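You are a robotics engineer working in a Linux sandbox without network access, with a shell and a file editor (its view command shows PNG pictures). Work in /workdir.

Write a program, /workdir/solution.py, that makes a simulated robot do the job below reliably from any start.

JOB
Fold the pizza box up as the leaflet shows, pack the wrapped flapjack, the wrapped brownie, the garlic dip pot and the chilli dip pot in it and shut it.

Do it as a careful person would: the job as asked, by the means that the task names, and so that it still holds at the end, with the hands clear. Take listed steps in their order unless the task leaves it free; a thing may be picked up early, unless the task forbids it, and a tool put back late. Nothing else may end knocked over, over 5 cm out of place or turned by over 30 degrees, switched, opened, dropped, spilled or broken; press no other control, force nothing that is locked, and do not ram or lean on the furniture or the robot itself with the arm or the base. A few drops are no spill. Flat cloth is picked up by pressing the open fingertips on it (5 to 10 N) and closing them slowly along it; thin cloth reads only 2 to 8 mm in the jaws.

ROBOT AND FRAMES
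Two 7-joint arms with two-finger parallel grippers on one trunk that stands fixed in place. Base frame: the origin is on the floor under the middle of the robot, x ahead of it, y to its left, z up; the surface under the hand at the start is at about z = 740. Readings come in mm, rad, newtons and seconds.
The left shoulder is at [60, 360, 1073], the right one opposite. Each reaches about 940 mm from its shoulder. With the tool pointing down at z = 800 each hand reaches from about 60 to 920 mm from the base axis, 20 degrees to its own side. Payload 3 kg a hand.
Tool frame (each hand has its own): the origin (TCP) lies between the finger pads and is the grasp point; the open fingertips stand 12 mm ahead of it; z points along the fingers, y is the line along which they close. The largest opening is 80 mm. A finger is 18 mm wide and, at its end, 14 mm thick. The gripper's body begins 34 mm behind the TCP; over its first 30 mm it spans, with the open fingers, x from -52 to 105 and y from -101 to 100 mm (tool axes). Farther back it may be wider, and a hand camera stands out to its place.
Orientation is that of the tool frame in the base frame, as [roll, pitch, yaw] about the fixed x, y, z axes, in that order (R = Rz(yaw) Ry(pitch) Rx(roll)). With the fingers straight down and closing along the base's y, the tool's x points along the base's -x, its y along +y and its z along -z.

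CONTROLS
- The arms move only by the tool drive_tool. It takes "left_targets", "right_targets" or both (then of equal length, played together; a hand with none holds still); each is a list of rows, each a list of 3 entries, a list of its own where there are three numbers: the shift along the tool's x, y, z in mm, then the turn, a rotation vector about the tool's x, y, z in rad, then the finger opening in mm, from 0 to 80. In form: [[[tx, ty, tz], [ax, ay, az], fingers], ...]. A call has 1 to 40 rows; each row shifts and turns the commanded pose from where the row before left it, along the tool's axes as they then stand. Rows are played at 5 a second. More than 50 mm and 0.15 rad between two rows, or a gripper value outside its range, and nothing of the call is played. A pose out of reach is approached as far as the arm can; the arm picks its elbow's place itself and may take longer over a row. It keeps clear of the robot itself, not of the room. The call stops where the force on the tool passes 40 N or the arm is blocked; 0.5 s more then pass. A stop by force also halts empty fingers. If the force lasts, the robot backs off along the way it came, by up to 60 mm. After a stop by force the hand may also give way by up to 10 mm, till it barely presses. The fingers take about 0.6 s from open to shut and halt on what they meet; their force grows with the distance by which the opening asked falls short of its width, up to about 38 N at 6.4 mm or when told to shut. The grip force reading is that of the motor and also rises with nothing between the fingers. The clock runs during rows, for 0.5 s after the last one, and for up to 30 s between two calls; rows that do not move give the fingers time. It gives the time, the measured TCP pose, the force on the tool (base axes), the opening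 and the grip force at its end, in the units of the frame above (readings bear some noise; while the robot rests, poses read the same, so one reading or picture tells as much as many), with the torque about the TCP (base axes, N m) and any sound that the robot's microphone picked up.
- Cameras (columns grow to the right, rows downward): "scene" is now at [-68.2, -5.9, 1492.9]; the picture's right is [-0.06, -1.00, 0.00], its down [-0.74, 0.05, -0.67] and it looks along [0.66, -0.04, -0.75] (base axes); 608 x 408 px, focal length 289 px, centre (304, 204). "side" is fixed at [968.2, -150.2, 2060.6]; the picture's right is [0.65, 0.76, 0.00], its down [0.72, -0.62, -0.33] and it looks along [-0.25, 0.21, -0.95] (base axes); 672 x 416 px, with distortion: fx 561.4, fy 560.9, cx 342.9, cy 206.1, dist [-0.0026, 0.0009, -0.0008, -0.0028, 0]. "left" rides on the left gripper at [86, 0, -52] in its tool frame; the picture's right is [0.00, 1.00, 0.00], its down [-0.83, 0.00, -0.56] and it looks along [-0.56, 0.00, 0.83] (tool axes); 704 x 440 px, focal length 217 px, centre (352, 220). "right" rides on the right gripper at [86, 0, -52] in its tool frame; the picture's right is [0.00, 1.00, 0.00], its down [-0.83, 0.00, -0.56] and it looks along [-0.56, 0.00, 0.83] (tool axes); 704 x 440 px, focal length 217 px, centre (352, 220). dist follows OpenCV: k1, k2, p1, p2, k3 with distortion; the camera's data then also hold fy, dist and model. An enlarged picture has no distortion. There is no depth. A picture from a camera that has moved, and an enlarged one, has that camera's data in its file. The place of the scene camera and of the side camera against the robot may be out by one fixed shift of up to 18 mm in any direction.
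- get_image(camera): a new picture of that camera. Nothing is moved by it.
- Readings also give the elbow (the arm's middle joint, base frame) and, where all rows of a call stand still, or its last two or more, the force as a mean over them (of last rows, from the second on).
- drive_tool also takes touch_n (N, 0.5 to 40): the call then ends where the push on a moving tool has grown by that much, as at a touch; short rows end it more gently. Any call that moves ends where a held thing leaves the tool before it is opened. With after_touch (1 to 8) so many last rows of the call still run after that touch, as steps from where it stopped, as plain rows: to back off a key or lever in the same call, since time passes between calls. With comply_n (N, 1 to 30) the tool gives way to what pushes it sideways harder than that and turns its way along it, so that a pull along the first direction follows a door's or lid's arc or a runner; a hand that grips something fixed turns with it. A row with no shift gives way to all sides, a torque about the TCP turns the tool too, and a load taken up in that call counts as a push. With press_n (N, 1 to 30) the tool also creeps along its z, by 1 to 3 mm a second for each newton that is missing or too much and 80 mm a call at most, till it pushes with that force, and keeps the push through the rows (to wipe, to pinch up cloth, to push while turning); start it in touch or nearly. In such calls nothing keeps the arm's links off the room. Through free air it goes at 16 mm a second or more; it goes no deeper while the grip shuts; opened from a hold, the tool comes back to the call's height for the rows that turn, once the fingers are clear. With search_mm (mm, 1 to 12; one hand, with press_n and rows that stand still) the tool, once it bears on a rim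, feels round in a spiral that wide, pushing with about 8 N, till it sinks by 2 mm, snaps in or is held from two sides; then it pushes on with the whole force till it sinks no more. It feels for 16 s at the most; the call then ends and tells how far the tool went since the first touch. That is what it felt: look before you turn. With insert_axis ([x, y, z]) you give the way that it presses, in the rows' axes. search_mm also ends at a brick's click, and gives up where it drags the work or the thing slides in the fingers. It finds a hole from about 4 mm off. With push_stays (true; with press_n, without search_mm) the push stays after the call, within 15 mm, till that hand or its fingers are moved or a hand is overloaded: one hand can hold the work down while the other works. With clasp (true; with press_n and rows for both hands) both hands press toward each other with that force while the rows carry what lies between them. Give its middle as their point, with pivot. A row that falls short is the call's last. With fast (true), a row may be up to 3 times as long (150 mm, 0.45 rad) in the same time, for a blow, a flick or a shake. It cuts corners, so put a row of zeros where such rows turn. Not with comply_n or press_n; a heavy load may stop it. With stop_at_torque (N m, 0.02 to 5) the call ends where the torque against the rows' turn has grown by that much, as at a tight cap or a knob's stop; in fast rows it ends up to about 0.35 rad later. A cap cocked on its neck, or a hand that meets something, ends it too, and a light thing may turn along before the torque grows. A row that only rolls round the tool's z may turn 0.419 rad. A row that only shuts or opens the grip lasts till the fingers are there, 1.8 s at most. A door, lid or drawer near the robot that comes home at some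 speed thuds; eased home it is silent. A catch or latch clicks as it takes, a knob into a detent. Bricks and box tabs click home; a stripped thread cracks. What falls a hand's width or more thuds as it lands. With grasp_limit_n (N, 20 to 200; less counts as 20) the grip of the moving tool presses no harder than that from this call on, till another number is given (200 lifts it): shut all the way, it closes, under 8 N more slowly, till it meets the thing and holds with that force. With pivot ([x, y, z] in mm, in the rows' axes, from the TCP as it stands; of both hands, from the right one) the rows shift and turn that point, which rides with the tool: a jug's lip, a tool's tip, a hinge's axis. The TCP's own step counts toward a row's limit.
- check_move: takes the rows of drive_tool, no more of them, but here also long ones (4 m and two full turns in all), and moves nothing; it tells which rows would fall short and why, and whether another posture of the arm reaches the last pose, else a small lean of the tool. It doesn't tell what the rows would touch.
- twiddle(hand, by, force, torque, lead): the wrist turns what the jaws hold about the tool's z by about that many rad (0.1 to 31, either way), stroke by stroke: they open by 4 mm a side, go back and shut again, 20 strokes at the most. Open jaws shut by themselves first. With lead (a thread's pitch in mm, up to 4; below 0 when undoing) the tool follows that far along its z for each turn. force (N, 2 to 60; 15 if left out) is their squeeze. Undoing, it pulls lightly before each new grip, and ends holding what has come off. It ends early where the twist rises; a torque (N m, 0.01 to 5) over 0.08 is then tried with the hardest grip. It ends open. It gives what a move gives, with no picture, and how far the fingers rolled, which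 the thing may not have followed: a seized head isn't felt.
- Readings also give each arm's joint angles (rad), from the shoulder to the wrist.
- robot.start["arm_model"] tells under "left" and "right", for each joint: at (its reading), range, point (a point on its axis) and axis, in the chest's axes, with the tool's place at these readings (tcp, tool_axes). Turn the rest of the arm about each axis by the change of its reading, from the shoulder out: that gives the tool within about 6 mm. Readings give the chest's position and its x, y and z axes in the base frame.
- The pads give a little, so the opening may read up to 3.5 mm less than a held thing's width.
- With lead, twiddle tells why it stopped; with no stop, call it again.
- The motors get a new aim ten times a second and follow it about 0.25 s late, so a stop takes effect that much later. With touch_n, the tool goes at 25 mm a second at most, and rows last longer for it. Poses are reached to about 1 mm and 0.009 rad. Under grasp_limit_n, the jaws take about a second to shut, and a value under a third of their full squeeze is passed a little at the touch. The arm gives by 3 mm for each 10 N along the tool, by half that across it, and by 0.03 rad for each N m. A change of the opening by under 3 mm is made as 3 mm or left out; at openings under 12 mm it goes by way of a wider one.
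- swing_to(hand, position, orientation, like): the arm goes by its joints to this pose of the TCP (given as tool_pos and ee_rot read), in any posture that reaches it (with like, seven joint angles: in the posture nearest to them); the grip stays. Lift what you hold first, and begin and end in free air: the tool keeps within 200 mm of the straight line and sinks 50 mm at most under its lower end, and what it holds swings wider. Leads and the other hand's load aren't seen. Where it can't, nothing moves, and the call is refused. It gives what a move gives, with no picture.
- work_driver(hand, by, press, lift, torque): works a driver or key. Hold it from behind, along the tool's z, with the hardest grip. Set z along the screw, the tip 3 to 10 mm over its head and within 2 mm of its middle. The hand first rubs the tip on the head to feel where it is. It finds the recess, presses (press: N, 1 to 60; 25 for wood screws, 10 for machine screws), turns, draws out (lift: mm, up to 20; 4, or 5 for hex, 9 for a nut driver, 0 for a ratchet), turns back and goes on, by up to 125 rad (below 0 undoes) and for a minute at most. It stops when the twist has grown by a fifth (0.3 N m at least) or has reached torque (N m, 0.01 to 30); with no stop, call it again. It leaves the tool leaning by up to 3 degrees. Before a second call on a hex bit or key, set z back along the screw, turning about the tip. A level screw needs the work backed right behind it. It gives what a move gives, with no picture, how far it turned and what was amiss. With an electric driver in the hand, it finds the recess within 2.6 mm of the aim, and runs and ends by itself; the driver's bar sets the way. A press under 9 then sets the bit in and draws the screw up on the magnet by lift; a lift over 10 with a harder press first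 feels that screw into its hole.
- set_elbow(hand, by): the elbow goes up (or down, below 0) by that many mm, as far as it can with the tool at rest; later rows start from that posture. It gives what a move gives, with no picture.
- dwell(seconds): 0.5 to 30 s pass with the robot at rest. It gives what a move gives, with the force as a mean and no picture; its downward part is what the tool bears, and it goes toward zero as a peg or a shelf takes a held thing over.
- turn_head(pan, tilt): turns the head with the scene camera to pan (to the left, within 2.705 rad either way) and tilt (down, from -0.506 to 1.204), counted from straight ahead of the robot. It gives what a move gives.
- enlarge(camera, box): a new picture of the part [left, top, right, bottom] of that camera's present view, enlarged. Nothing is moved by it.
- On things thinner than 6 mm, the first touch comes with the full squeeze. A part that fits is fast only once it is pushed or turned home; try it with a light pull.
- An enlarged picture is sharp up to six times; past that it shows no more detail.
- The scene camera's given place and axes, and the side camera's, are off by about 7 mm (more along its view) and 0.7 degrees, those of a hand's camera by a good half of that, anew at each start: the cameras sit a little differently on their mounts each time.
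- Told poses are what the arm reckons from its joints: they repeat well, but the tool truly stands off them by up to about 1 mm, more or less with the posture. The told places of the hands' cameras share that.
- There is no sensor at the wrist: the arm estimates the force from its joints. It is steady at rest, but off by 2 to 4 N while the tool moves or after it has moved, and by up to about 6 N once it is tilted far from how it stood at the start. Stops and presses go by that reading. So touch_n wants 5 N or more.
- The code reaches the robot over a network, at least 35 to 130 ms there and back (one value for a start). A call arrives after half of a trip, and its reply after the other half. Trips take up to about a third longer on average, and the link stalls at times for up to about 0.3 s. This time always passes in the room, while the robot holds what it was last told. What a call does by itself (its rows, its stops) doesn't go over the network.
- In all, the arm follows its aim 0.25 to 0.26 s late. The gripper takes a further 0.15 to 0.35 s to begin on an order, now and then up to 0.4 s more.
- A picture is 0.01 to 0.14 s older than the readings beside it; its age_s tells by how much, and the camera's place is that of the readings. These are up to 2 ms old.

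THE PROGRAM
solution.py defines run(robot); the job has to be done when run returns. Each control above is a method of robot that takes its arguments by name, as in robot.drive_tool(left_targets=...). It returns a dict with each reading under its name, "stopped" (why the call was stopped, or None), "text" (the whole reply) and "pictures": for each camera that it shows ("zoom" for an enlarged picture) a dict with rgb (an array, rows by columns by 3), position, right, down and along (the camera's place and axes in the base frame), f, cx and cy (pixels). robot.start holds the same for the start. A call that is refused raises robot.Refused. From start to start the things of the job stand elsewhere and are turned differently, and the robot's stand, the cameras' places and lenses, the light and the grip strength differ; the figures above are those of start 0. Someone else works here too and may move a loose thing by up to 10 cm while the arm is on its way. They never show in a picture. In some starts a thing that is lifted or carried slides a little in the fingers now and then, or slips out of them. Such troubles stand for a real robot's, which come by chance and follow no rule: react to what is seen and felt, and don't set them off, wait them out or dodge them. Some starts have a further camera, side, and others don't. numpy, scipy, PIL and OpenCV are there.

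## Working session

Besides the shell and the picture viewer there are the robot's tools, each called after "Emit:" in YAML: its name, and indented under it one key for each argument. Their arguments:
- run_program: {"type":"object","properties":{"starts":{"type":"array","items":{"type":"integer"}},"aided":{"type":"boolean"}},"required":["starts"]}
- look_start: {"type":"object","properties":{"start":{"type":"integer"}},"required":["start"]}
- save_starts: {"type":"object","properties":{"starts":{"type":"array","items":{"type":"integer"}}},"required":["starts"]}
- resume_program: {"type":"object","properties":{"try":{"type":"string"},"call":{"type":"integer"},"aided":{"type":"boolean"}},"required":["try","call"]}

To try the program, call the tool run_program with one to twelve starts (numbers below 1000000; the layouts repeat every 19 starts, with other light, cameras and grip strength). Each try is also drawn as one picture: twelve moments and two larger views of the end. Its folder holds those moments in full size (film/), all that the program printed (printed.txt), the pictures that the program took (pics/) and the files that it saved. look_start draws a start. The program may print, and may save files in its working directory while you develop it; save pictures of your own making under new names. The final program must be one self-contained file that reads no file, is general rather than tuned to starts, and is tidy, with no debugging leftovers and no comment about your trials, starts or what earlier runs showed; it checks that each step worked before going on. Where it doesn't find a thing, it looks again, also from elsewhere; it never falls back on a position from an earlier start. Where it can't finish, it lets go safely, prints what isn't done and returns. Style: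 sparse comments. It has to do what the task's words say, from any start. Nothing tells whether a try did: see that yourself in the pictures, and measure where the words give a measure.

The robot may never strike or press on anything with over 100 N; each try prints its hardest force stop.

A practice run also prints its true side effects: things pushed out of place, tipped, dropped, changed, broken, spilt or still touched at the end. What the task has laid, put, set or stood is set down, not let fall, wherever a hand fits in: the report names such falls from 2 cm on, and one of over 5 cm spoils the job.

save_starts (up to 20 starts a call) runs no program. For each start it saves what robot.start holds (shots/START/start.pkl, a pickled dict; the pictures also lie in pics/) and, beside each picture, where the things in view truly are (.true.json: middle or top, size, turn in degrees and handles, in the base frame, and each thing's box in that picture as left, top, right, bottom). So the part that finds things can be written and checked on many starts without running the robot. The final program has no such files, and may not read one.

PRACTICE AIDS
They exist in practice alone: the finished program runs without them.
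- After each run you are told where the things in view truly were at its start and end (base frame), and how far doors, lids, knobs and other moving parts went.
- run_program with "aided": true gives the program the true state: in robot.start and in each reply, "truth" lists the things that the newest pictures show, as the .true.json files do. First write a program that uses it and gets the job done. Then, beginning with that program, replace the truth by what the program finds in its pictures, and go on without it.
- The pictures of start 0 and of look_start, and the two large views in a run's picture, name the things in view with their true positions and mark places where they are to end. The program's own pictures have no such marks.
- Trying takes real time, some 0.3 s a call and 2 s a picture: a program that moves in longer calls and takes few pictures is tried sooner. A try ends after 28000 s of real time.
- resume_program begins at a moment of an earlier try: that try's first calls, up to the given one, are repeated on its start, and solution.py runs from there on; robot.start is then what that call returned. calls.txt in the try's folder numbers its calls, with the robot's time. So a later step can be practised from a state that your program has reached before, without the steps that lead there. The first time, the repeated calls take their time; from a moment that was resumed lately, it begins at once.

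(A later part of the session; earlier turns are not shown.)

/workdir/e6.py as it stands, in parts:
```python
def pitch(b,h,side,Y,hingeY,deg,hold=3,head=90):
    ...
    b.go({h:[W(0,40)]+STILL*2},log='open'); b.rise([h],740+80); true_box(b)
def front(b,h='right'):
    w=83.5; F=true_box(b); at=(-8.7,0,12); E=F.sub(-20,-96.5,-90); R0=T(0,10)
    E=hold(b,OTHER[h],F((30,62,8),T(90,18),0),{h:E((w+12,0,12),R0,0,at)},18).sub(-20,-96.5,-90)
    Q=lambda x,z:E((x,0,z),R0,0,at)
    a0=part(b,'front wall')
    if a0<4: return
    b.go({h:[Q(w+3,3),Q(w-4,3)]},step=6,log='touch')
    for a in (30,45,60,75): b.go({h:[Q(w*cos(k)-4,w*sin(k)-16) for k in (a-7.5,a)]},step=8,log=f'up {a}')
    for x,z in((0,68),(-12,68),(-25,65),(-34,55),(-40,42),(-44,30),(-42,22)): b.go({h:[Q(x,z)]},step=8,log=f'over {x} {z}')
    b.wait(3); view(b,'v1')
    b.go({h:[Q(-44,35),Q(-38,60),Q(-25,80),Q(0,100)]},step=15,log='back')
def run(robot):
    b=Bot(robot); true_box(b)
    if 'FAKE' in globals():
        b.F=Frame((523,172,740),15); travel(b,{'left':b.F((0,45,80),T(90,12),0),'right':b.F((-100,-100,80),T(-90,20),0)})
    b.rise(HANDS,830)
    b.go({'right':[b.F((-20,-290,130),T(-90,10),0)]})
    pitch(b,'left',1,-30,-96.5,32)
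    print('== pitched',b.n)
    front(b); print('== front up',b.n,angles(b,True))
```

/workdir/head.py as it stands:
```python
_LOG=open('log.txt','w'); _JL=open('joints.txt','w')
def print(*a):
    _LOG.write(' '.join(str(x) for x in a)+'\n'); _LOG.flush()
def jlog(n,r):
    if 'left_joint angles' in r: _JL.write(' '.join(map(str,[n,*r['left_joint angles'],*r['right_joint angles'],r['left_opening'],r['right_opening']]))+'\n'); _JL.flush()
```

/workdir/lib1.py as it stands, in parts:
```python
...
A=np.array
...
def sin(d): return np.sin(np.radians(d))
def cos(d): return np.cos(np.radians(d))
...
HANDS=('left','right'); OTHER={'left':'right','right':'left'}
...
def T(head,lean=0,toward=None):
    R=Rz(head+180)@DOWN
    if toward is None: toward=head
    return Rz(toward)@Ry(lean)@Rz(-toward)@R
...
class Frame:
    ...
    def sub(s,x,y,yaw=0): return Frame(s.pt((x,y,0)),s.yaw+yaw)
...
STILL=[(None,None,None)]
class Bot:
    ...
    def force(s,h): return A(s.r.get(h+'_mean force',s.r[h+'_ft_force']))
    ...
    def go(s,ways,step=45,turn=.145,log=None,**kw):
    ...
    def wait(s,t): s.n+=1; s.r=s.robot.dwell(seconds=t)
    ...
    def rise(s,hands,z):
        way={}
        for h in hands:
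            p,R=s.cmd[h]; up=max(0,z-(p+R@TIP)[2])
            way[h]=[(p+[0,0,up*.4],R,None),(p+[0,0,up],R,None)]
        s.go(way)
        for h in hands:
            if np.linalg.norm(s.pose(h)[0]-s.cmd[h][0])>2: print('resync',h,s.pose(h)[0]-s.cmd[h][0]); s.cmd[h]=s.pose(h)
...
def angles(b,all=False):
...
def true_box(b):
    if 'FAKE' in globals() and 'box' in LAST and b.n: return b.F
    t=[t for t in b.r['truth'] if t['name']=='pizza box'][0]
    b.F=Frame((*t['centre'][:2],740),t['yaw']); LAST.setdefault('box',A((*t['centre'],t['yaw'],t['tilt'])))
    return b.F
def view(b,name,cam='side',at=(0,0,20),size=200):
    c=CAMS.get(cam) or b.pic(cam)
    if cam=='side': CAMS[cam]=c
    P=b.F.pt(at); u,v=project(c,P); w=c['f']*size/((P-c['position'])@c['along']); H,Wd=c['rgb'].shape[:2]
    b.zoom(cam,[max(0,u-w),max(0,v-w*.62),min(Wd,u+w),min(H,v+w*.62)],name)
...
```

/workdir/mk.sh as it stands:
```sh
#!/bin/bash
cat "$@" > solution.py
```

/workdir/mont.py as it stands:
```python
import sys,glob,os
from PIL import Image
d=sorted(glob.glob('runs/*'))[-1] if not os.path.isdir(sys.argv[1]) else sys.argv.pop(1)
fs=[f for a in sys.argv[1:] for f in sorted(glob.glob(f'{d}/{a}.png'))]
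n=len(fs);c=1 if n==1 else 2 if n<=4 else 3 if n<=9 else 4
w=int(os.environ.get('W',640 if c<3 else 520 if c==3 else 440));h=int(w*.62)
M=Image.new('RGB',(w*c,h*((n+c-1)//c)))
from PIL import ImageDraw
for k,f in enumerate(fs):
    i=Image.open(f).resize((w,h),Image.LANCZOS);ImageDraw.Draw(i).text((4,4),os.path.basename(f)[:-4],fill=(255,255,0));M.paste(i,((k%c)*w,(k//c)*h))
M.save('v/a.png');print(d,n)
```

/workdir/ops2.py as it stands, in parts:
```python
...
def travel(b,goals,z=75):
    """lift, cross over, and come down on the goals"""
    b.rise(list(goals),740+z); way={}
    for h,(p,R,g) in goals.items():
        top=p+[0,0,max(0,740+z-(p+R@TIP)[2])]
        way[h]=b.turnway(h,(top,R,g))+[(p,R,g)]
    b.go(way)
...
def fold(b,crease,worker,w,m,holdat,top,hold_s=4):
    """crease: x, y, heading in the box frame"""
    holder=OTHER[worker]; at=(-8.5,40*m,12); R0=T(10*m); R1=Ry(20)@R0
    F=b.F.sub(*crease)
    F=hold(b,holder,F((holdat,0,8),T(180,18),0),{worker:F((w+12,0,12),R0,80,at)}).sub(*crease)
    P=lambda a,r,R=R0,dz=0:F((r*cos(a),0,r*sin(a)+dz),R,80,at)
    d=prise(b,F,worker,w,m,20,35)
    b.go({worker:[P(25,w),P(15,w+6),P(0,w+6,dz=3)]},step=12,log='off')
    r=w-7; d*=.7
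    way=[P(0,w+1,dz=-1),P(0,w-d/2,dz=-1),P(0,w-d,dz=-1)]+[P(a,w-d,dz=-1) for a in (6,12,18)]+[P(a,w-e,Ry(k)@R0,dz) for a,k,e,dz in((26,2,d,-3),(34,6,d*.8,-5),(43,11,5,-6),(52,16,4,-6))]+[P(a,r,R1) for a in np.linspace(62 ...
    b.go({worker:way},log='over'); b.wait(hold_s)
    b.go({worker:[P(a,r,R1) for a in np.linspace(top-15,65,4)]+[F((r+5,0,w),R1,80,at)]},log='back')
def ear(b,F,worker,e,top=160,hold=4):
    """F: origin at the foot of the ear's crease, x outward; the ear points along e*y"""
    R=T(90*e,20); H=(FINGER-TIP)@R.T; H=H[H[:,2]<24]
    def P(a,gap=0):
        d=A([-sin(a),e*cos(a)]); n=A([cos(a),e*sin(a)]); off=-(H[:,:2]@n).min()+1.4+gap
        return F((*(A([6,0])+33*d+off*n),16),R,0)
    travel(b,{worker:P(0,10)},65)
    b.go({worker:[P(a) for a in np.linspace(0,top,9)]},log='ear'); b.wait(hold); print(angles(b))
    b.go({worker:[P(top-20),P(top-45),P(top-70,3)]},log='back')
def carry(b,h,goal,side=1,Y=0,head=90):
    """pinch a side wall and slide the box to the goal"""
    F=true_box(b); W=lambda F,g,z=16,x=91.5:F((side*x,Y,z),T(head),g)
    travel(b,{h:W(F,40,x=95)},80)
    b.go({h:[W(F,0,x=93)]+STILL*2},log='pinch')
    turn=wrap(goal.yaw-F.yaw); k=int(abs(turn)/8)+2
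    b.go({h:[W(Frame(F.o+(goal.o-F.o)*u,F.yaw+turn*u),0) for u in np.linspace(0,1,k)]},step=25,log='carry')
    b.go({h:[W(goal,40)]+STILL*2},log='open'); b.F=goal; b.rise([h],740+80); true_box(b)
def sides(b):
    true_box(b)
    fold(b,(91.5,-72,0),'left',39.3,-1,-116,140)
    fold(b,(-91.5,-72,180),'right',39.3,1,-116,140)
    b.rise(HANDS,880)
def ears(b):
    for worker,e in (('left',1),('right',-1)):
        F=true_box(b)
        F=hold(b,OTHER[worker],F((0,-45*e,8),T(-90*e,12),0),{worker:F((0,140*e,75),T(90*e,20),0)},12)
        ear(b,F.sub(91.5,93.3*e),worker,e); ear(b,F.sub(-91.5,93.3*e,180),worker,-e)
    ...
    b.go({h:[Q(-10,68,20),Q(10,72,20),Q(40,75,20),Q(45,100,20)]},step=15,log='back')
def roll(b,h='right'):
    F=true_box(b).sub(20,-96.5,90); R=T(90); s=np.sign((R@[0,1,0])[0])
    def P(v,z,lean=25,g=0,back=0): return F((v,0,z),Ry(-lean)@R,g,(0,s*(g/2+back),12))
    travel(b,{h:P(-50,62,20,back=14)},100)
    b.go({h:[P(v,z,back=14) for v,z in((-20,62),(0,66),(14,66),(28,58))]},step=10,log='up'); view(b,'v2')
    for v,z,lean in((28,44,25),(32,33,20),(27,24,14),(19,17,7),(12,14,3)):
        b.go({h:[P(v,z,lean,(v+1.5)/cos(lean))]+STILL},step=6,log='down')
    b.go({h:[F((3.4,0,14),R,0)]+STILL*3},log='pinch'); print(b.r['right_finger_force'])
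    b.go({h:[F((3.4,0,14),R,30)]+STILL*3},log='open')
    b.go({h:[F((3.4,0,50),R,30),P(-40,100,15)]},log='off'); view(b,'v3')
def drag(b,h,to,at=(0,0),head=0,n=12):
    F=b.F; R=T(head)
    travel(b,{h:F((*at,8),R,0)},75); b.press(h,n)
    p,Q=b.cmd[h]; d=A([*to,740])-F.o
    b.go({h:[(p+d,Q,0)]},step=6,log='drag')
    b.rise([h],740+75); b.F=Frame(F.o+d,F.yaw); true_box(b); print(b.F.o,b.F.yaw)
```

```bash
cd /workdir && python3 - <<'EOF'
s=open('ops2.py').read()
s=s.replace("""    b.go({worker:way},log='over'); b.wait(hold_s)
""","""    b.go({worker:way},log='over')
    while top<170 and 'FAKE' not in globals():
        top+=4; b.go({worker:[P(top,r,R1)]+STILL*2},log=f'more {top}')
        if np.linalg.norm(b.force(worker))>19: break
    b.wait(hold_s); print(angles(b))
""")
s=s.replace("travel(b,{worker:P(0,10)},65)","travel(b,{worker:P(-15,8)},65)").replace("for a in np.linspace(0,top,9)]},log='ear')","for a in np.linspace(-15,top,10)]},log='ear')")
s=s[:s.index('def front(')]+s[s.index('def roll('):]
open('ops2.py','w').write(s)
e=open('e6.py').read()
e=e[:e.index('def run')]
e=e.replace("""    for x,z in((0,68),(-12,68),(-25,65),(-34,55),(-40,42),(-44,30),(-42,22)): b.go({h:[Q(x,z)]},step=8,log=f'over {x} {z}')
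""","""    for x,z in((0,68),(-12,68),(-25,65),(-34,55),(-40,42),(-44,34),(-44,27),(-42,22)):
        b.go({h:[Q(x,z)]},step=8,log=f'over {x} {z}')
        if np.linalg.norm(b.force(h))>14: break
""")
open('ops3.py','w').write(e)
open('e6.py','w').write('''def run(robot):
    b=Bot(robot); true_box(b)
    drag(b,'left',(560,160)); sides(b); print('== sides done',b.n)
    b.go({'right':[(A([480,-200,900.]),T(270),0)]})
    carry(b,'left',Frame((520,170,740),15))
    print('== turned',b.n)
    ears(b); print('== ears done',b.n)
    b.rise(HANDS,830)
    b.go({'right':[b.F((-20,-290,130),T(-90,10),0)]})
    pitch(b,'left',1,-30,-96.5,32)
    print('== pitched',b.n)
    front(b); print('== front up',b.n,angles(b,True))
''')
EOF
./mk.sh head.py lib1.py ops2.py ops3.py e6.py && python3 fake.py 7
```

```text
!! call 38 travel:131<ear:167<ears:187 l: err 0 j4 0.01 hh,ha,aa,table [ 96. 113. 102.  32.]
7 time 161 calls 77 low [37. 53. 33. 17.] issues 1
```

Emit:
run_program:
  starts: [7]
  aided: true

```text
start 7: the program ran to its end; ended at 187 s after 106 calls; force stops 0; side effects: pizza box is still touched; picture: runs/037_start7/film.png
truly, at the start (base frame, mm): pizza box middle [605.0, 203.0, 741.0], turned 90.0 degrees; wrapped flapjack middle [553.0, -177.0, 761.0], turned -30.0 degrees; pizza box inside top [603.0, 203.0, 743.0], turned 90.0 degrees; wrapped brownie middle [591.0, -110.0, 763.0], turned -30.0 degrees; garlic dip pot middle [476.0, -226.0, 765.0], turned -30.0 degrees; chilli dip pot middle [549.0, -268.0, 765.0], turned -30.0 degrees; pizza box back wall middle [488.0, 202.0, 741.0], turned to 0.0 degrees (shut 90.0, open 0.0); pizza box left back ear middle [489.0, 91.0, 741.0], turned to 0.0 degrees (shut 90.0, open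 0.0); pizza box left side middle [605.0, 92.0, 741.0], turned to 0.0 degrees (shut 90.0, open 0.0); pizza box right back ear middle [489.0, 313.0, 741.0], turned to 0.0 degrees (shut 90.0, open 0.0); pizza box right side middle [604.0, 314.0, 741.0], turned to 0.0 degrees (shut 90.0, open 0.0); pizza box lid middle [377.0, 202.0, 741.0], turned to 0.0 degrees (shut 90.0, open 0.0); pizza box left lid wing middle [375.0, 100.0, 741.0], turned to 0.0 degrees (shut 90.0, open 0.0); pizza box front wall middle [721.0, 203.0, 741.0], turned to -0.0 degrees (shut 90.0, open 0.0); pizza box right lid wing middle [374.0, 304.0, 741.0], turned to 0.0 degrees (shut 90.0, open 0.0); pizza box left front ear middle [722.0, 92.0, 741.0], turned to 0.0 degrees (shut 90.0, open 0.0)
truly, at the end (base frame, mm): pizza box middle [522.0, 172.0, 741.0], turned 15.0 degrees; wrapped flapjack middle [553.0, -177.0, 761.0], turned -30.0 degrees; pizza box inside top [521.0, 174.0, 743.0], turned 15.0 degrees; wrapped brownie middle [591.0, -110.0, 763.0], turned -30.0 degrees; garlic dip pot middle [476.0, -226.0, 765.0], turned -30.0 degrees; chilli dip pot middle [549.0, -268.0, 765.0], turned -30.0 degrees; pizza box right back ear middle [565.0, 279.0, 761.0], turned to 93.8 degrees (shut 90.0, open 0.0); pizza box inner wall middle [552.0, 58.0, 798.0], turned to 1.4 degrees (shut 90.0, open 0.0); pizza box back wall middle [492.0, 285.0, 741.0], turned to 0.0 degrees (shut 90.0, open 0.0); pizza box wall top middle [553.0, 56.0, 776.0], turned to 42.7 degrees (shut 90.0, open 0.0); pizza box right side middle [610.0, 196.0, 761.0], turned to 89.4 degrees (shut 90.0, open 0.0); pizza box front wall middle [550.0, 67.0, 757.0], turned to 52.2 degrees (shut 90.0, open 0.0); pizza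 box left front ear middle [479.0, 66.0, 762.0], turned to 94.2 degrees (shut 90.0, open 0.0); pizza box left back ear middle [430.0, 242.0, 762.0], turned to 95.2 degrees (shut 90.0, open 0.0); pizza box right front ear middle [611.0, 101.0, 761.0], turned to 93.9 degrees (shut 90.0, open 0.0); pizza box left side middle [432.0, 149.0, 761.0], turned to 86.6 degrees (shut 90.0, open 0.0)
truly, parts that move: pizza box back wall turns from 90 (shut) to 0 (open) degrees: 0 at the start, -2.4 to 0.4 on the way, 0 at the end; pizza box left back ear turns from 90 (shut) to 0 (open) degrees: 0 at the start, -59.7 to 165 on the way, 95.2 at the end; pizza box left side turns from 90 (shut) to 0 (open) degrees: 0 at the start, 0 to 154.8 on the way, 86.6 at the end; pizza box right back ear turns from 90 (shut) to 0 (open) degrees: 0 at the start, -62 to 162.5 on the way, 93.8 at the end; pizza box right side turns from 90 (shut) to 0 (open) degrees: 0 at the start, 0 to 155.5 on the way, 89.4 at the end; pizza box lid turns from 90 (shut) to 0 (open) degrees: 0 at the start, 0 to 0 on the way, -0 at the end; pizza box left lid wing turns from 90 (shut) to 0 (open) degrees: 0 at the start, 0 to 0 on the way, 0 at the end; pizza box front wall turns from 90 (shut) to 0 (open) degrees: -0 at the start, -0 to 91.8 on the way, 52.2 at the end
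```

```bash
cd /workdir && ./L 200 | sed -E 's/ e\[[^]]*\]//; s/\((l|r) F\[[^]]*\]\)//' | grep -v press
```

```text
[4 8.8] drag l [-41.8  41.5   3.3] F[ 6.1 -5.  13.8] o0   (567.0, 162.0, 741.0, 89.0, 0)
[566. 161. 740.] 88.0
[9 18.7] push l [ 130.3 -114.4    0.5] F[11.4 -4.2  4.5] o80    
[10 19.8] push 11.7 l [ 128.2 -114.6    0.7] F[16.6 -3.1  5.4] o80    (568.0, 160.0, 741.0, 89.0, 0)
[11 21.0] push 13.7 l [ 127.4 -114.8    0.5] F[18.9 -2.7  5.4] o80    
[12 23.7] lift l [ 114.5 -112.9   16.9] F[-0.8 -1.  -0.5] o80    (569.0, 158.0, 741.0, 90.0, 0) Rs=3.8
[13 25.0] off l [ 138.1 -112.4    2.7] F[-0.7  0.2  0.1] o80    
[14 29.0] over l [  69.5 -113.4   22.4] F[ 3.8 -3.   4.8] o80    (568.0, 156.0, 741.0, 90.0, 0) Rs=133.4
[15 30.1] more 144 l [  68.8 -113.3   21.6] F[ 4.5 -2.7  6.3] o80    Rfe=-2.0 Rs=135.4 Rbe=-2.0
[16 31.3] more 148 l [  68.3 -113.4   20.6] F[ 4.6 -1.4  9.1] o80    Rfe=-6.2 Rs=137.5 Rbe=-6.2
[17 32.4] more 152 l [  67.  -113.6   19.5] F[ 5.7 -0.6 11.8] o80    Rfe=-12.8 Rs=140.6 Rbe=-12.8
[18 33.5] more 156 l [  66.3 -113.5   18.7] F[ 6.6  0.3 13.3] o80    Rfe=-18.0 Rs=142.6 Rbe=-18.0
[19 34.7] more 160 l [  65.4 -113.6   17.5] F[ 8.6  1.6 14.3] o80    Rfe=-25.4 Rs=145.5 Rbe=-25.3
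[20 35.8] more 164 l [  64.7 -113.8   16.3] F[ 8.   2.2 17.1] o80    Rfe=-32.4 Rs=147.9 Rbe=-32.3
Rfe=-62.0 Rs=155.5 Rbe=-62.0
[22 41.9] back l [ 130.5 -112.5   38.4] F[-1.8 -2.2 -1.2] o80    Rfe=-29.0 Rs=90.5 Rbe=-29.0
[27 51.2] push r [-130.5 -115.    -0.4] F[-11.6  -0.6   6.3] o80    
[28 52.3] push 11.7 r [-128.3 -115.5   -0.5] F[-15.5  -1.1   5. ] o80    (570.0, 160.0, 741.0, 90.0, 0)
[29 53.5] push 14.3 r [-126.7 -116.2   -0.3] F[-17.6  -0.7   6.9] o80    
[30 54.6] push 15.8 r [-126.2 -116.4   -0.4] F[-18.7  -1.9   6.6] o80    
[31 57.1] lift r [-122.  -115.1   13.2] F[-17.1  -1.5  -2.2] o80    (570.0, 164.0, 741.0, 90.0, 0) Ls=20.5
[32 58.5] off r [-139.4 -113.9    3.5] F[-0.9 -0.6  1.4] o80    (570.0, 162.0, 741.0, 90.0, 0) Ls=4.1
[33 62.5] over r [ -71.3 -114.9   22.2] F[-6.8 -2.   3.1] o80    Ls=129.2
[34 63.6] more 144 r [ -69.9 -115.1   20.9] F[-6.5 -1.1  4. ] o80    Ls=133.4
[35 64.7] more 148 r [ -68.9 -114.7   19.7] F[-7.4 -0.1  6.7] o80    Lfe=-3.0 Ls=136.0 Lbe=-3.0
[36 65.9] more 152 r [ -67.8 -114.8   19.1] F[-8.1  0.8  9. ] o80    Lfe=-7.9 Ls=138.3 Lbe=-7.9
[37 67.0] more 156 r [ -67.1 -115.    18. ] F[-8.4  1.4 10.6] o80    Lfe=-13.7 Ls=141.0 Lbe=-13.7
[38 68.2] more 160 r [ -66.3 -114.9   17. ] F[-9.1  1.8 12.5] o80    Lfe=-19.0 Ls=143.0 Lbe=-18.9
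[39 69.3] more 164 r [ -65.6 -114.9   16. ] F[-9.9  2.9 14.5] o80    Lfe=-26.0 Ls=145.7 Lbe=-26.0
[40 70.5] more 168 r [ -64.9 -115.1   15.1] F[-9.7  2.8 16.6] o80    Lfe=-32.4 Ls=147.9 Lbe=-32.3
Lfe=-59.8 Ls=154.8 Lbe=-59.7
[42 76.7] back r [-131.  -113.4   39. ] F[-1.1 -1.2  1.7] o80    Lfe=-27.7 Ls=90.3 Lbe=-27.7
== sides done 43
[47 86.2] pinch l [93.5  0.6 15.9] F[-0.1 -1.   0. ] o3   (570.0, 164.0, 742.0, 90.0, 0)
[48 88.9] carry l [ 31.8 -38.3  16.1] F[-0.4 -0.8 -0.1] o3   (520.0, 170.0, 742.0, 15.0, 0) Rs=89.8
[49 90.5] open l [ 31.8 -38.2  15.4] F[-0.4 -0.6  0.3] o40   
== turned 50
[56 102.1] ear l [67.4 69.2 15.5] F[ 1.1 -0.8 -0.5] o0    Rbe=162.5 Rs=86.6

[58 107.8] back l [ 64.  105.8  15.7] F[ 0.5 -1.9 -0.5] o0    Rbe=94.8
[61 113.4] ear l [-68.9  68.8  14.7] F[ 1.6  0.5 -0.1] o0    Lbe=165.0 Ls=84.9 Rbe=93.9

[63 119.1] back l [-65.1 106.1  14.6] F[ 0.4 -2.  -1.1] o0    Lbe=96.2
[70 130.1] ear r [ 68.2 -69.2  14.6] F[-0.7 -0.6  0. ] o0    Rfe=163.1
Rs=85.3
[72 135.8] back r [  64.8 -105.7   15.5] F[ 1.2 -0.6  0.5] o0    Rfe=94.6
[75 141.2] ear r [-67.8 -69.3  15.1] F[ 2.  -1.1  0.4] o0    Lfe=163.4 Ls=85.8

[77 146.9] back r [ -64.2 -105.9   14.6] F[-0.5 -0.6  0.5] o0    Lfe=95.0
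== ears done 77
[82 153.7] pinch l [ 92.8 -29.8  12.5] F[ 1.1  0.7 -0.5] o3   (522.0, 172.0, 742.0, 15.0, 0) Rs=90.0 Lfe=94.2
[83 155.6] pitch l [ 91.2 -48.   46.9] F[0.5 0.4 5.6] o3   (525.0, 154.0, 792.0, 15.0, 31) Rfe=93.4 Fw=27.7 Top=2.8 In=0.8 Bw=-2.4
(525.0, 155.0, 792.0, 15.0, 30) Rs=90.2 Rfe=93.4 Rbe=93.9 Fw=27.8 Top=2.6 In=0.8 Lfe=93.7 Bw=-2.4 Ls=85.2
[87 161.0] back l [ 91.  -30.6  14. ] F[ 1.3 -0.2  2.6] o3   (520.0, 170.0, 742.0, 15.0, 0) Fw=12.3 Top=1.4 Bw=0.4
[88 162.5] open l [ 91.1 -29.7  12.7] F[ 0.2 -0.7  0.8] o40   
== pitched 89
[94 170.9] touch r [ -19.7 -186.5    1.5] F[ 0.5 -5.3  5.1] o0    
[95 172.3] up 30 r [ -19.8 -176.    22.6] F[-0.5 -5.4  1.5] o0    In=4.7 Top=5.7 Fw=22.6
[96 173.6] up 45 r [ -19.4 -163.1   39.9] F[-2.1 -7.8  3.1] o0    In=9.3 Top=10.7 Fw=33.1
[97 175.0] up 60 r [ -19.7 -144.1   54.1] F[ 0.8 -4.3  2.1] o0    (522.0, 172.0, 741.0, 15.0, 0) Fw=49.7
[98 176.3] up 75 r [ -20.1 -123.6   61.1] F[ 0.2 -2.7  1.1] o0    In=5.0 Top=6.4 Fw=70.1
[99 177.5] over 0 68 r [ -19.7 -105.6   64.9] F[-1.2 -3.5  1.3] o0    Fw=86.6
[100 178.4] over -12 68 r [-19.3 -94.8  66.2] F[ 1.8 -6.1  2.5] o0    In=9.4 Top=12.7 Fw=91.1 Lfe=98.8 Rfe=98.5
[101 179.4] over -25 65 r [-19.5 -82.6  62.3] F[ 1.9 -5.7  1.9] o0    In=11.5 Top=33.5 Lfe=110.3 Rs=89.5 Rfe=112.1
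[102 180.3] over -34 55 r [-19.3 -73.3  53.2] F[ 0.2 -5.2  3.4] o0    Top=56.0
[103 181.2] over -40 42 r [-18.6 -68.4  45.6] F[ -4.  -10.9  13.5] o0    In=9.2 Top=75.3 Fw=91.8 Rfe=114.0
[106 187.2] back r [ -19.6 -105.5   96.9] F[0.6 1.1 1.4] o0    In=1.4 Top=42.7 Fw=52.2 Lfe=94.2 Rfe=93.9 Ls=86.6
== front up 106 (522.0, 172.0, 741.0, 15.0, 0) Rbe=93.8 In=1.4 Bw=0.0 Top=42.7 Rs=89.4 Fw=52.2 Lfe=94.2 Lbe=95.2 Rfe=93.9 Ls=86.6
```

```bash
cd /workdir
cat > e7.py <<'EOF'
def roll(b,h='right',X=-10):
    E=b.F.sub(X,-96.5,-90)
    def P(x,z,g=50,lean=0): return E((x,0,z),T(-90,lean,0),g,(0,g/2,12))
    travel(b,{h:P(80,60)},95)
    b.go({h:[P(x,z) for x,z in((62,58),(45,68),(30,75),(15,78))]},step=10,log='up')
    for a in (20,40,60): b.go({h:[P(14-37*sin(k)+1.4*cos(k),40.5+37*cos(k)+1.4*sin(k),50,k/6) for k in(a-10,a)]},step=8,log=f'top {a}')
    b.go({h:[P(-26,52,46,12),P(-31,42,40,12)]},step=6,log='flat'); view(b,'v0',at=(0,-60,20),size=150)
    for a in (15,30,45,60,70,80):
        x,z=-6.8-25*cos(a)-1.4*sin(a),40.5-25*sin(a)+1.4*cos(a); lean=12*(1-a/80)
        b.go({h:[P(x,z,(2.5-x+(3 if a<20 else 0))/cos(lean),lean)]+STILL},step=6,log=f'down {a}')
        if np.linalg.norm(b.force(h))>28: break
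    b.go({h:[E((-3.4,0,15),T(-90),0)]+STILL*2},log='pinch'); print(b.r['right_finger_force'],b.r['right_opening'])
    b.go({h:[E((-3.4,0,15),T(-90),30)]+STILL*2},log='open')
    b.go({h:[E((-3.4,0,50),T(-90),30),E((90,0,130),T(-90),30)]},log='off'); view(b,'v1',at=(0,-60,20),size=150)
def run(robot):
    b=Bot(robot); true_box(b); h='right'
    if 'FAKE' in globals():
        b.F=Frame((523,172,740),15); travel(b,{'left':b.F((30,62,4),T(90,18),0),'right':b.F((-20,-105,65),T(-90,10),0)})
    b.wait(2)
    b.go({h:[b.F((-20,y,z),T(-90,10),0) for y,z in((-135,65),(-165,65),(-170,100))]},step=15,log='back')
    roll(b); print(angles(b,True))
EOF
./mk.sh head.py lib1.py ops2.py ops3.py e7.py && python3 fake.py 7
```

```text
7 time 29 calls 19 low [19. 24. 23. 26.] issues 0
```

Emit:
resume_program:
  try: "037_start7"
  call: 99
  aided: true

```text
start 7: the program ran to its end; ended at 206 s after 21 calls; force stops 0; side effects: pizza box is still touched; picture: runs/038_start7/film.png
truly, at the start (base frame, mm): pizza box middle [605.0, 203.0, 741.0], turned 90.0 degrees; wrapped flapjack middle [553.0, -177.0, 761.0], turned -30.0 degrees; pizza box inside top [603.0, 203.0, 743.0], turned 90.0 degrees; wrapped brownie middle [591.0, -110.0, 763.0], turned -30.0 degrees; garlic dip pot middle [476.0, -226.0, 765.0], turned -30.0 degrees; chilli dip pot middle [549.0, -268.0, 765.0], turned -30.0 degrees; pizza box back wall middle [488.0, 202.0, 741.0], turned to 0.0 degrees (shut 90.0, open 0.0); pizza box left back ear middle [489.0, 91.0, 741.0], turned to 0.0 degrees (shut 90.0, open 0.0); pizza box left side middle [605.0, 92.0, 741.0], turned to 0.0 degrees (shut 90.0, open 0.0); pizza box right back ear middle [489.0, 313.0, 741.0],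 turned to 0.0 degrees (shut 90.0, open 0.0); pizza box right side middle [604.0, 314.0, 741.0], turned to 0.0 degrees (shut 90.0, open 0.0); pizza box lid middle [377.0, 202.0, 741.0], turned to 0.0 degrees (shut 90.0, open 0.0); pizza box left lid wing middle [375.0, 100.0, 741.0], turned to 0.0 degrees (shut 90.0, open 0.0); pizza box front wall middle [721.0, 203.0, 741.0], turned to -0.0 degrees (shut 90.0, open 0.0); pizza box right lid wing middle [374.0, 304.0, 741.0], turned to 0.0 degrees (shut 90.0, open 0.0); pizza box left front ear middle [722.0, 92.0, 741.0], turned to 0.0 degrees (shut 90.0, open 0.0)
truly, at the end (base frame, mm): pizza box middle [523.0, 170.0, 742.0], turned 15.0 degrees; wrapped flapjack middle [553.0, -177.0, 761.0], turned -30.0 degrees; pizza box inside top [523.0, 172.0, 743.0], turned 15.0 degrees; wrapped brownie middle [591.0, -110.0, 763.0], turned -30.0 degrees; garlic dip pot middle [476.0, -226.0, 765.0], turned -30.0 degrees; chilli dip pot middle [549.0, -268.0, 765.0], turned -30.0 degrees; pizza box right back ear middle [566.0, 277.0, 761.0], turned to 93.8 degrees (shut 90.0, open 0.0); pizza box back wall middle [493.0, 283.0, 741.0], turned to -0.0 degrees (shut 90.0, open 0.0); pizza box right side middle [611.0, 194.0, 761.0], turned to 90.8 degrees (shut 90.0, open 0.0); pizza box left back ear middle [433.0, 241.0, 761.0], turned to 95.1 degrees (shut 90.0, open 0.0); pizza box inner wall middle [550.0, 70.0, 791.0], turned to 33.6 degrees (shut 90.0, open 0.0); pizza box wall top middle [554.0, 55.0, 776.0], turned to 54.7 degrees (shut 90.0, open 0.0); pizza box left side middle [435.0, 147.0, 761.0], turned to 90.6 degrees (shut 90.0, open 0.0); pizza box front wall middle [551.0, 65.0, 757.0], turned to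 52.4 degrees (shut 90.0, open 0.0); pizza box lid middle [465.0, 390.0, 741.0], turned to 0.0 degrees (shut 90.0, open 0.0); pizza box left front ear middle [482.0, 62.0, 761.0], turned to 89.1 degrees (shut 90.0, open 0.0)
truly, parts that move: pizza box back wall turns from 90 (shut) to 0 (open) degrees: 0 at the start, -2.4 to 0.4 on the way, -0 at the end; pizza box left back ear turns from 90 (shut) to 0 (open) degrees: 0 at the start, -59.7 to 165 on the way, 95.1 at the end; pizza box left side turns from 90 (shut) to 0 (open) degrees: 0 at the start, 0 to 154.8 on the way, 90.6 at the end; pizza box right back ear turns from 90 (shut) to 0 (open) degrees: 0 at the start, -62 to 162.5 on the way, 93.8 at the end; pizza box right side turns from 90 (shut) to 0 (open) degrees: 0 at the start, 0 to 155.5 on the way, 90.8 at the end; pizza box lid turns from 90 (shut) to 0 (open) degrees: 0 at the start, 0 to 0 on the way, 0 at the end; pizza box left lid wing turns from 90 (shut) to 0 (open) degrees: 0 at the start, 0 to 0 on the way, 0 at the end; pizza box front wall turns from 90 (shut) to 0 (open) degrees: -0 at the start, -0 to 91.7 on the way, 52.4 at the end
```

```bash
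cd /workdir && cat > L2 <<'EOF'
#!/bin/bash
./L ${1:-220} | sed -E 's/ e\[[^]]*\]//g; s/\((l|r) F\[[^]]*\]\)//; s/ +/ /g; s/\[ /[/g' | grep -v -E '\] press|^resync|^$'
EOF
chmod +x L2; ./L2; python3 mont.py 'v*'
```

```text
[2 182.1] back r [-20.4 -170. 99.6] F[-0.5 -1.3 -0.7] o0 Rbe=93.8 In=1.4 Rs=90.0 Top=1.4 Lbe=95.2 Fw=45.9 Lfe=93.7 Ls=85.2 Rfe=93.3
[5 188.3] up r [-10.8 -136.9 76.9] F[0.7 -2.8 -0.3] o49 In=3.0 Top=3.8 Fw=87.2
[6 189.2] top 20 r [-10.2 -125.1 74. ] F[-0.3 -4.5 0.7] o49 In=7.8 Top=10.0 Fw=90.8
[7 190.3] top 40 r [-10. -114.1 67.7] F[-0. -5.8 2.2] o49 In=12.5 Top=22.0 Fw=91.5 Lfe=106.1 Rfe=106.2
[8 191.3] top 60 r [-9.9 -104.4 57.3] F[-1.6 -5.1 5. ] o49 Top=39.9 Lfe=109.0 Rfe=110.7
[9 193.0] flat r [-9.1 -85.5 40.5] F[0.5 -4.7 7.1] o40 Top=72.8 In=11.4 Lfe=105.7 Rfe=106.4
[12 194.7] down 15 r [-8.6 -82.9 37.1] F[-0.9 -2.7 8.7] o36 Top=78.7 In=14.8 Ls=87.4
[13 195.7] down 30 r [-8.4 -81.1 33.9] F[0.3 -1.3 12.4] o32 Top=84.6 In=16.9 Lfe=104.6 Rfe=102.7 Ls=90.2
[14 197.2] down 45 r [-8.5 -82.3 29.8] F[0.5 0.3 12.3] o30 Top=90.2 In=22.8 Lfe=100.7 Rfe=97.7 Rs=91.6 Ls=92.0
[15 198.1] down 60 r [-8.1 -86.1 25.8] F[-0.6 0.1 11. ] o23 Top=98.7 In=33.8 Fw=89.9 Lfe=93.4 Rfe=93.0
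[16 199.7] down 70 r [-7.9 -88.8 23.5] F[0.7 -0.8 1. ] o20 stopped in row 2 (right hand): the held thing left the tool; the commanded pose is now the ['stopped in row 2 (right hand): the held thing lef
[17 201.5] down 80 r [-7.1 -90.8 22.8] F[1. 1. 12.] o17 In=58.5
[18 202.6] pinch r [-7.1 -91. 22.9] F[-0.3 1.8 13. ] o16 Top=95.3 In=62.3 Ls=91.3
42.1 15.7
[19 205.0] open r [-6.8 -90.1 24.9] F[0.5 0.2 4.2] o30 (524.0, 170.0, 741.0, 15.0, 0) Top=84.9 In=50.6 Fw=85.4 Rs=90.8
[20 206.3] off r [-10.5 -186.3 129.6] F[0.8 -0.6 0.7] o30 In=33.6 Top=54.7 Ls=90.6 Fw=52.4
(523.0, 170.0, 742.0, 15.0, 0) Rbe=93.8 Bw=-0.0 Rs=90.8 Lbe=95.1 In=33.6 Top=54.7 Ls=90.6 Fw=52.4 Lid=0.0 Lfe=89.1
runs/038_start7 2
```

View /workdir/v/a.png

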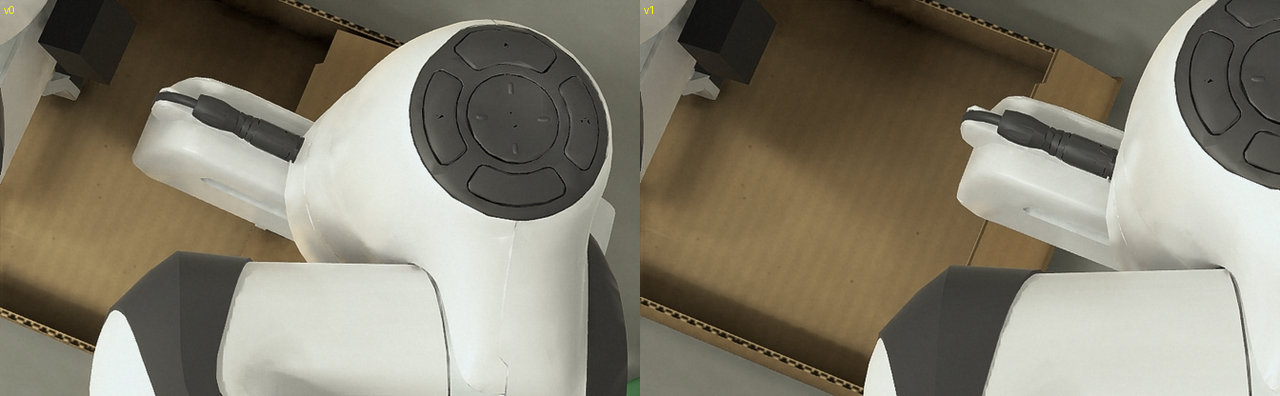

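```bash
cd /workdir && grep -E "^\[(15|16|17|18|19) " runs/038_start7/log.txt | cut -c1-420; cat runs/038_start7/calls.txt | tail -24
```

```text
[15 198.1] down 60 r [ -8.1 -86.1  25.8] e[1.8 1.3 6.9] F[-0.6  0.1 11. ] o23 (l F[-2.  -0.9 18.6])   Top=98.7 In=33.8 Fw=89.9 Lfe=93.4 Rfe=93.0
[16 199.7] down 70 r [ -7.9 -88.8  23.5] e[2.  0.5 6.3] F[ 0.7 -0.8  1. ] o20 stopped in row 2 (right hand): the held thing left the tool; the commanded pose is now the ['stopped in row 2 (right hand): the held thing left the tool; the commanded pose is now the measured one'] Top=97.4 In=49.3 Fw=88.1 Lfe=89.5 Rfe=89.4
[17 201.5] down 80 r [ -7.1 -90.8  22.8] e[2.8 0.6 6.7] F[ 1.  1. 12.] o17   In=58.5
[18 202.6] pinch r [ -7.1 -91.   22.9] e[2.8 1.8 7.9] F[-0.3  1.8 13. ] o16   Top=95.3 In=62.3 Ls=91.3
[19 205.0] open r [ -6.8 -90.1  24.9] e[3.1 2.6 9.9] F[0.5 0.2 4.2] o30   (524.0, 170.0, 741.0, 15.0, 0) Top=84.9 In=50.6 Fw=85.4 Rs=90.8
97 175.0 s drive_tool
98 176.3 s drive_tool
99 177.5 s drive_tool
100 180.0 s dwell
101 182.1 s drive_tool
102 183.1 s drive_tool
103 186.2 s drive_tool
104 188.3 s drive_tool
105 189.2 s drive_tool
106 190.3 s drive_tool
107 191.3 s drive_tool
108 193.0 s drive_tool
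109 193.1 s get_image
110 193.1 s enlarge
111 194.7 s drive_tool
112 195.7 s drive_tool
113 197.2 s drive_tool
114 198.1 s drive_tool
115 199.7 s drive_tool
116 201.5 s drive_tool
117 202.6 s drive_tool
118 205.0 s drive_tool
119 206.3 s drive_tool
120 206.4 s enlarge
```

```bash
cd /workdir && python3 - <<'EOF'
s=open('e7.py').read()
a=s.index('def roll'); z=s.index("    b.go({h:[E((-3.4,0,15),T(-90),0)]")
s='''def roll(b,h='right',X=-49):
    E=b.F.sub(X,-96.5,-90)
    def P(x,z,g=50,lean=0): return E((x,0,z),T(-90,lean,0),g,(0,g/2,12))
    travel(b,{h:P(80,60)},95)
    b.go({h:[P(x,z) for x,z in((62,58),(45,68),(30,77),(15,81))]},step=10,log='up')
    for a in (20,40,55): b.go({h:[P(14-41*sin(k)+1.4*cos(k),40.5+41*cos(k)+1.4*sin(k),50,k/6) for k in(a-10,a)]},step=8,log=f'top {a}')
    b.go({h:[P(-31,55,50,12)]},step=6,log='slide')
    b.go({h:[P(-39.5,40,50,12)]},step=6,log='flat')
    for a in (15,30,45,55,65,75,85):
        x,z=-6.8-32.5*cos(a)-1.4*sin(a),40.5-32.5*sin(a)+1.4*cos(a)-np.interp(a,(55,75),(4,0)); lean=12*max(0,1-a/65)
        b.go({h:[P(x,z,(2.5-x+(3 if a<20 else 0))/cos(lean),lean)]},step=6,log=f'down {a}')
        if np.linalg.norm(b.force(h))>28: break
'''+s[z:].replace('(-3.4,0,15)','(-3.4,0,9)')
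s=s.replace("""    b.wait(2)
    b.go({h:[b.F((-20,y,z),T(-90,10),0) for y,z in((-135,65),(-165,65),(-170,100))]},step=15,log='back')
""","")
open('e7.py','w').write(s)
EOF
./mk.sh head.py lib1.py ops2.py ops3.py e7.py && python3 fake.py 7
```

```text
7 time 26 calls 20 low [39. 20. 21. 26.] issues 0
```

Emit:
resume_program:
  try: "038_start7"
  call: 101
  aided: true

```text
start 7: the program ran to its end; ended at 208 s after 20 calls; force stops 0; side effects: pizza box is still touched; picture: runs/039_start7/film.png
truly, at the start (base frame, mm): pizza box middle [605.0, 203.0, 741.0], turned 90.0 degrees; wrapped flapjack middle [553.0, -177.0, 761.0], turned -30.0 degrees; pizza box inside top [603.0, 203.0, 743.0], turned 90.0 degrees; wrapped brownie middle [591.0, -110.0, 763.0], turned -30.0 degrees; garlic dip pot middle [476.0, -226.0, 765.0], turned -30.0 degrees; chilli dip pot middle [549.0, -268.0, 765.0], turned -30.0 degrees; pizza box back wall middle [488.0, 202.0, 741.0], turned to 0.0 degrees (shut 90.0, open 0.0); pizza box left back ear middle [489.0, 91.0, 741.0], turned to 0.0 degrees (shut 90.0, open 0.0); pizza box left side middle [605.0, 92.0, 741.0], turned to 0.0 degrees (shut 90.0, open 0.0); pizza box right back ear middle [489.0, 313.0, 741.0], turned to 0.0 degrees (shut 90.0, open 0.0); pizza box right side middle [604.0, 314.0, 741.0], turned to 0.0 degrees (shut 90.0, open 0.0); pizza box lid middle [377.0, 202.0, 741.0], turned to 0.0 degrees (shut 90.0, open 0.0); pizza box left lid wing middle [375.0, 100.0, 741.0], turned to 0.0 degrees (shut 90.0, open 0.0); pizza box front wall middle [721.0, 203.0, 741.0], turned to -0.0 degrees (shut 90.0, open 0.0); pizza box right lid wing middle [374.0, 304.0, 741.0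], turned to 0.0 degrees (shut 90.0, open 0.0); pizza box left front ear middle [722.0, 92.0, 741.0], turned to 0.0 degrees (shut 90.0, open 0.0)
truly, at the end (base frame, mm): pizza box middle [522.0, 172.0, 741.0], turned 15.0 degrees; wrapped flapjack middle [553.0, -177.0, 761.0], turned -30.0 degrees; pizza box inside top [522.0, 174.0, 743.0], turned 15.0 degrees; wrapped brownie middle [591.0, -110.0, 763.0], turned -30.0 degrees; garlic dip pot middle [476.0, -226.0, 765.0], turned -30.0 degrees; chilli dip pot middle [549.0, -268.0, 765.0], turned -30.0 degrees; pizza box right back ear middle [565.0, 278.0, 761.0], turned to 93.8 degrees (shut 90.0, open 0.0); pizza box back wall middle [492.0, 284.0, 742.0], turned to 0.1 degrees (shut 90.0, open 0.0); pizza box right side middle [610.0, 195.0, 761.0], turned to 90.7 degrees (shut 90.0, open 0.0); pizza box left back ear middle [432.0, 242.0, 761.0], turned to 95.2 degrees (shut 90.0, open 0.0); pizza box wall top middle [553.0, 57.0, 776.0], turned to 55.9 degrees (shut 90.0, open 0.0); pizza box inner wall middle [548.0, 75.0, 787.0], turned to 46.6 degrees (shut 90.0, open 0.0); pizza box left side middle [434.0, 149.0, 761.0], turned to 90.5 degrees (shut 90.0, open 0.0); pizza box left front ear middle [481.0, 64.0, 761.0], turned to 89.0 degrees (shut 90.0, open 0.0); pizza box front wall middle [550.0, 67.0, 757.0], turned to 52.5 degrees (shut 90.0, open 0.0); pizza box right front ear middle [611.0, 99.0, 761.0], turned to 89.1 degrees (shut 90.0, open 0.0)
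truly, parts that move: pizza box back wall turns from 90 (shut) to 0 (open) degrees: 0 at the start, 0 to 0.1 on the way, 0.1 at the end; pizza box left back ear turns from 90 (shut) to 0 (open) degrees: 0 at the start, 0 to 95.2 on the way, 95.2 at the end; pizza box left side turns from 90 (shut) to 0 (open) degrees: 0 at the start, 0 to 92 on the way, 90.5 at the end; pizza box right back ear turns from 90 (shut) to 0 (open) degrees: 0 at the start, 0 to 93.8 on the way, 93.8 at the end; pizza box right side turns from 90 (shut) to 0 (open) degrees: 0 at the start, 0 to 91.8 on the way, 90.7 at the end; pizza box lid turns from 90 (shut) to 0 (open) degrees: 0 at the start, 0 to 0 on the way, 0 at the end; pizza box left lid wing turns from 90 (shut) to 0 (open) degrees: 0 at the start, 0 to 0 on the way, 0 at the end; pizza box front wall turns from 90 (shut) to 0 (open) degrees: -0 at the start, -0 to 91.6 on the way, 52.5 at the end
```

```bash
cd /workdir && ./L2; python3 mont.py 'v*'
```

```text
[3 188.2] up r [-48.8 -136.6 80.7] F[0.3 -3.5 -1.2] o50 Rbe=93.8 In=3.2 Top=4.1 Lfe=93.7 Rs=90.0 Fw=87.0 Lbe=95.2 Ls=85.2 Rfe=93.3
[4 189.1] top 20 r [-48.3 -123.3 78. ] F[-0.7 -3.9 0.8] o49 In=8.1 Top=10.0 Fw=90.8
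[5 190.0] top 40 r [-48.7 -111. 70.6] F[-0.7 -5.5 2.3] o49 In=12.8 Top=22.5 Lfe=104.1 Rfe=104.1
[6 191.0] top 55 r [-48.5 -102.7 62.7] F[-1.9 -5.6 1.5] o49 Top=35.9 Lfe=107.6 Fw=91.6 Rfe=109.1
[7 192.5] slide r [-47.8 -89.7 51.8] F[0.7 -3.3 2.6] o49 Top=55.5 In=10.9
[8 193.7] flat r [-47.5 -82. 37.7] F[0.4 -4.4 7.3] o49 Top=73.4 In=15.1
[9 195.1] down 15 r [-47.4 -78.8 30.9] F[-0.2 -3.8 10. ] o44 Top=82.3 In=19.3 Ls=90.5 Rfe=105.0
[10 196.1] down 30 r [-48.1 -78.4 22.5] F[0.8 -1.5 6.2] o38 Lfe=96.3 Top=97.2 Rs=91.8 Ls=92.0 Rfe=95.8
[11 197.5] down 45 r [-48. -81.6 17.4] F[-0.5 -1.5 8.5] o32 Lfe=94.4 In=33.4 Top=98.8 Fw=90.8 Rfe=94.3
[12 198.8] down 55 r [-47.8 -83.3 14. ] F[0.5 -2. 7.8] o29 Lfe=93.7 In=42.8
[13 200.0] down 65 r [-47.7 -85.9 12.8] F[1.1 -0.8 6.1] o23 Lfe=93.0 In=53.2 Rfe=92.9
[14 201.3] down 75 r [-47.6 -87.5 12.9] F[1.2 0.7 6.1] o21 Lfe=91.0 In=58.8 Fw=88.9 Top=97.1 Rfe=91.0
[15 202.6] down 85 r [-47.8 -88.1 12.7] F[0.7 3.5 6.2] o19 In=68.9 Top=90.1 Rs=90.8 Ls=90.6
[16 203.7] pinch r [-47.7 -88.3 12.7] F[1.3 4.9 5.6] o19 In=70.4 Top=89.2
32.6 18.9
[17 206.2] open r [-48.1 -88.1 13.2] F[0.3 -0.3 2.7] o30 Lfe=89.3 In=75.9 Fw=86.4 Top=75.4 Rfe=89.3
[18 207.6] off r [-49. -186.3 129.8] F[-0.4 -0.6 0.1] o30 Top=55.9 In=46.6 Fw=52.5
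(522.0, 172.0, 741.0, 15.0, 0) Rbe=93.8 Bw=0.1 Rs=90.7 Lbe=95.2 Top=55.9 In=46.6 Ls=90.5 Lfe=89.0 Fw=52.5 Rfe=89.1
runs/039_start7 1
```

```bash
cd /workdir && grep -n "" runs/039_start7/calls.txt | sed -n '113,119p'; cat > e8.py <<'EOF'
def run(robot):
    b=Bot(robot); true_box(b); h='right'; E=b.F.sub(-48,-96.5,-90)
    P=lambda x,z,lean,g=0:E((x,0,z),T(-90,lean,0),g)
    b.go({h:[P(-6,13,0)]+STILL*3},log='pinch'); print(b.r['right_finger_force'])
    for lean in (4,8,12,16):
        b.go({h:[P(-4.5,13+lean*.15,lean)]+STILL*2},log=f'roll {lean}'); print(b.r['right_finger_force'])
        if b.r['right_opening']<11: break
    b.go({h:[P(-3.4,13,0)]+STILL*2},log='level')
    b.go({h:[P(-3.4,13,0,30)]+STILL},log='open')
    b.go({h:[P(-3.4,50,0,30),P(90,130,0,30)]},log='off'); view(b,'v1',at=(0,-60,20),size=150); print(angles(b,True))
EOF
./mk.sh head.py lib1.py ops2.py ops3.py e8.py
```

```text
113:113 198.8 s drive_tool
114:114 200.0 s drive_tool
115:115 201.3 s drive_tool
116:116 202.6 s drive_tool
117:117 203.7 s drive_tool
118:118 206.2 s drive_tool
119:119 207.6 s drive_tool
```

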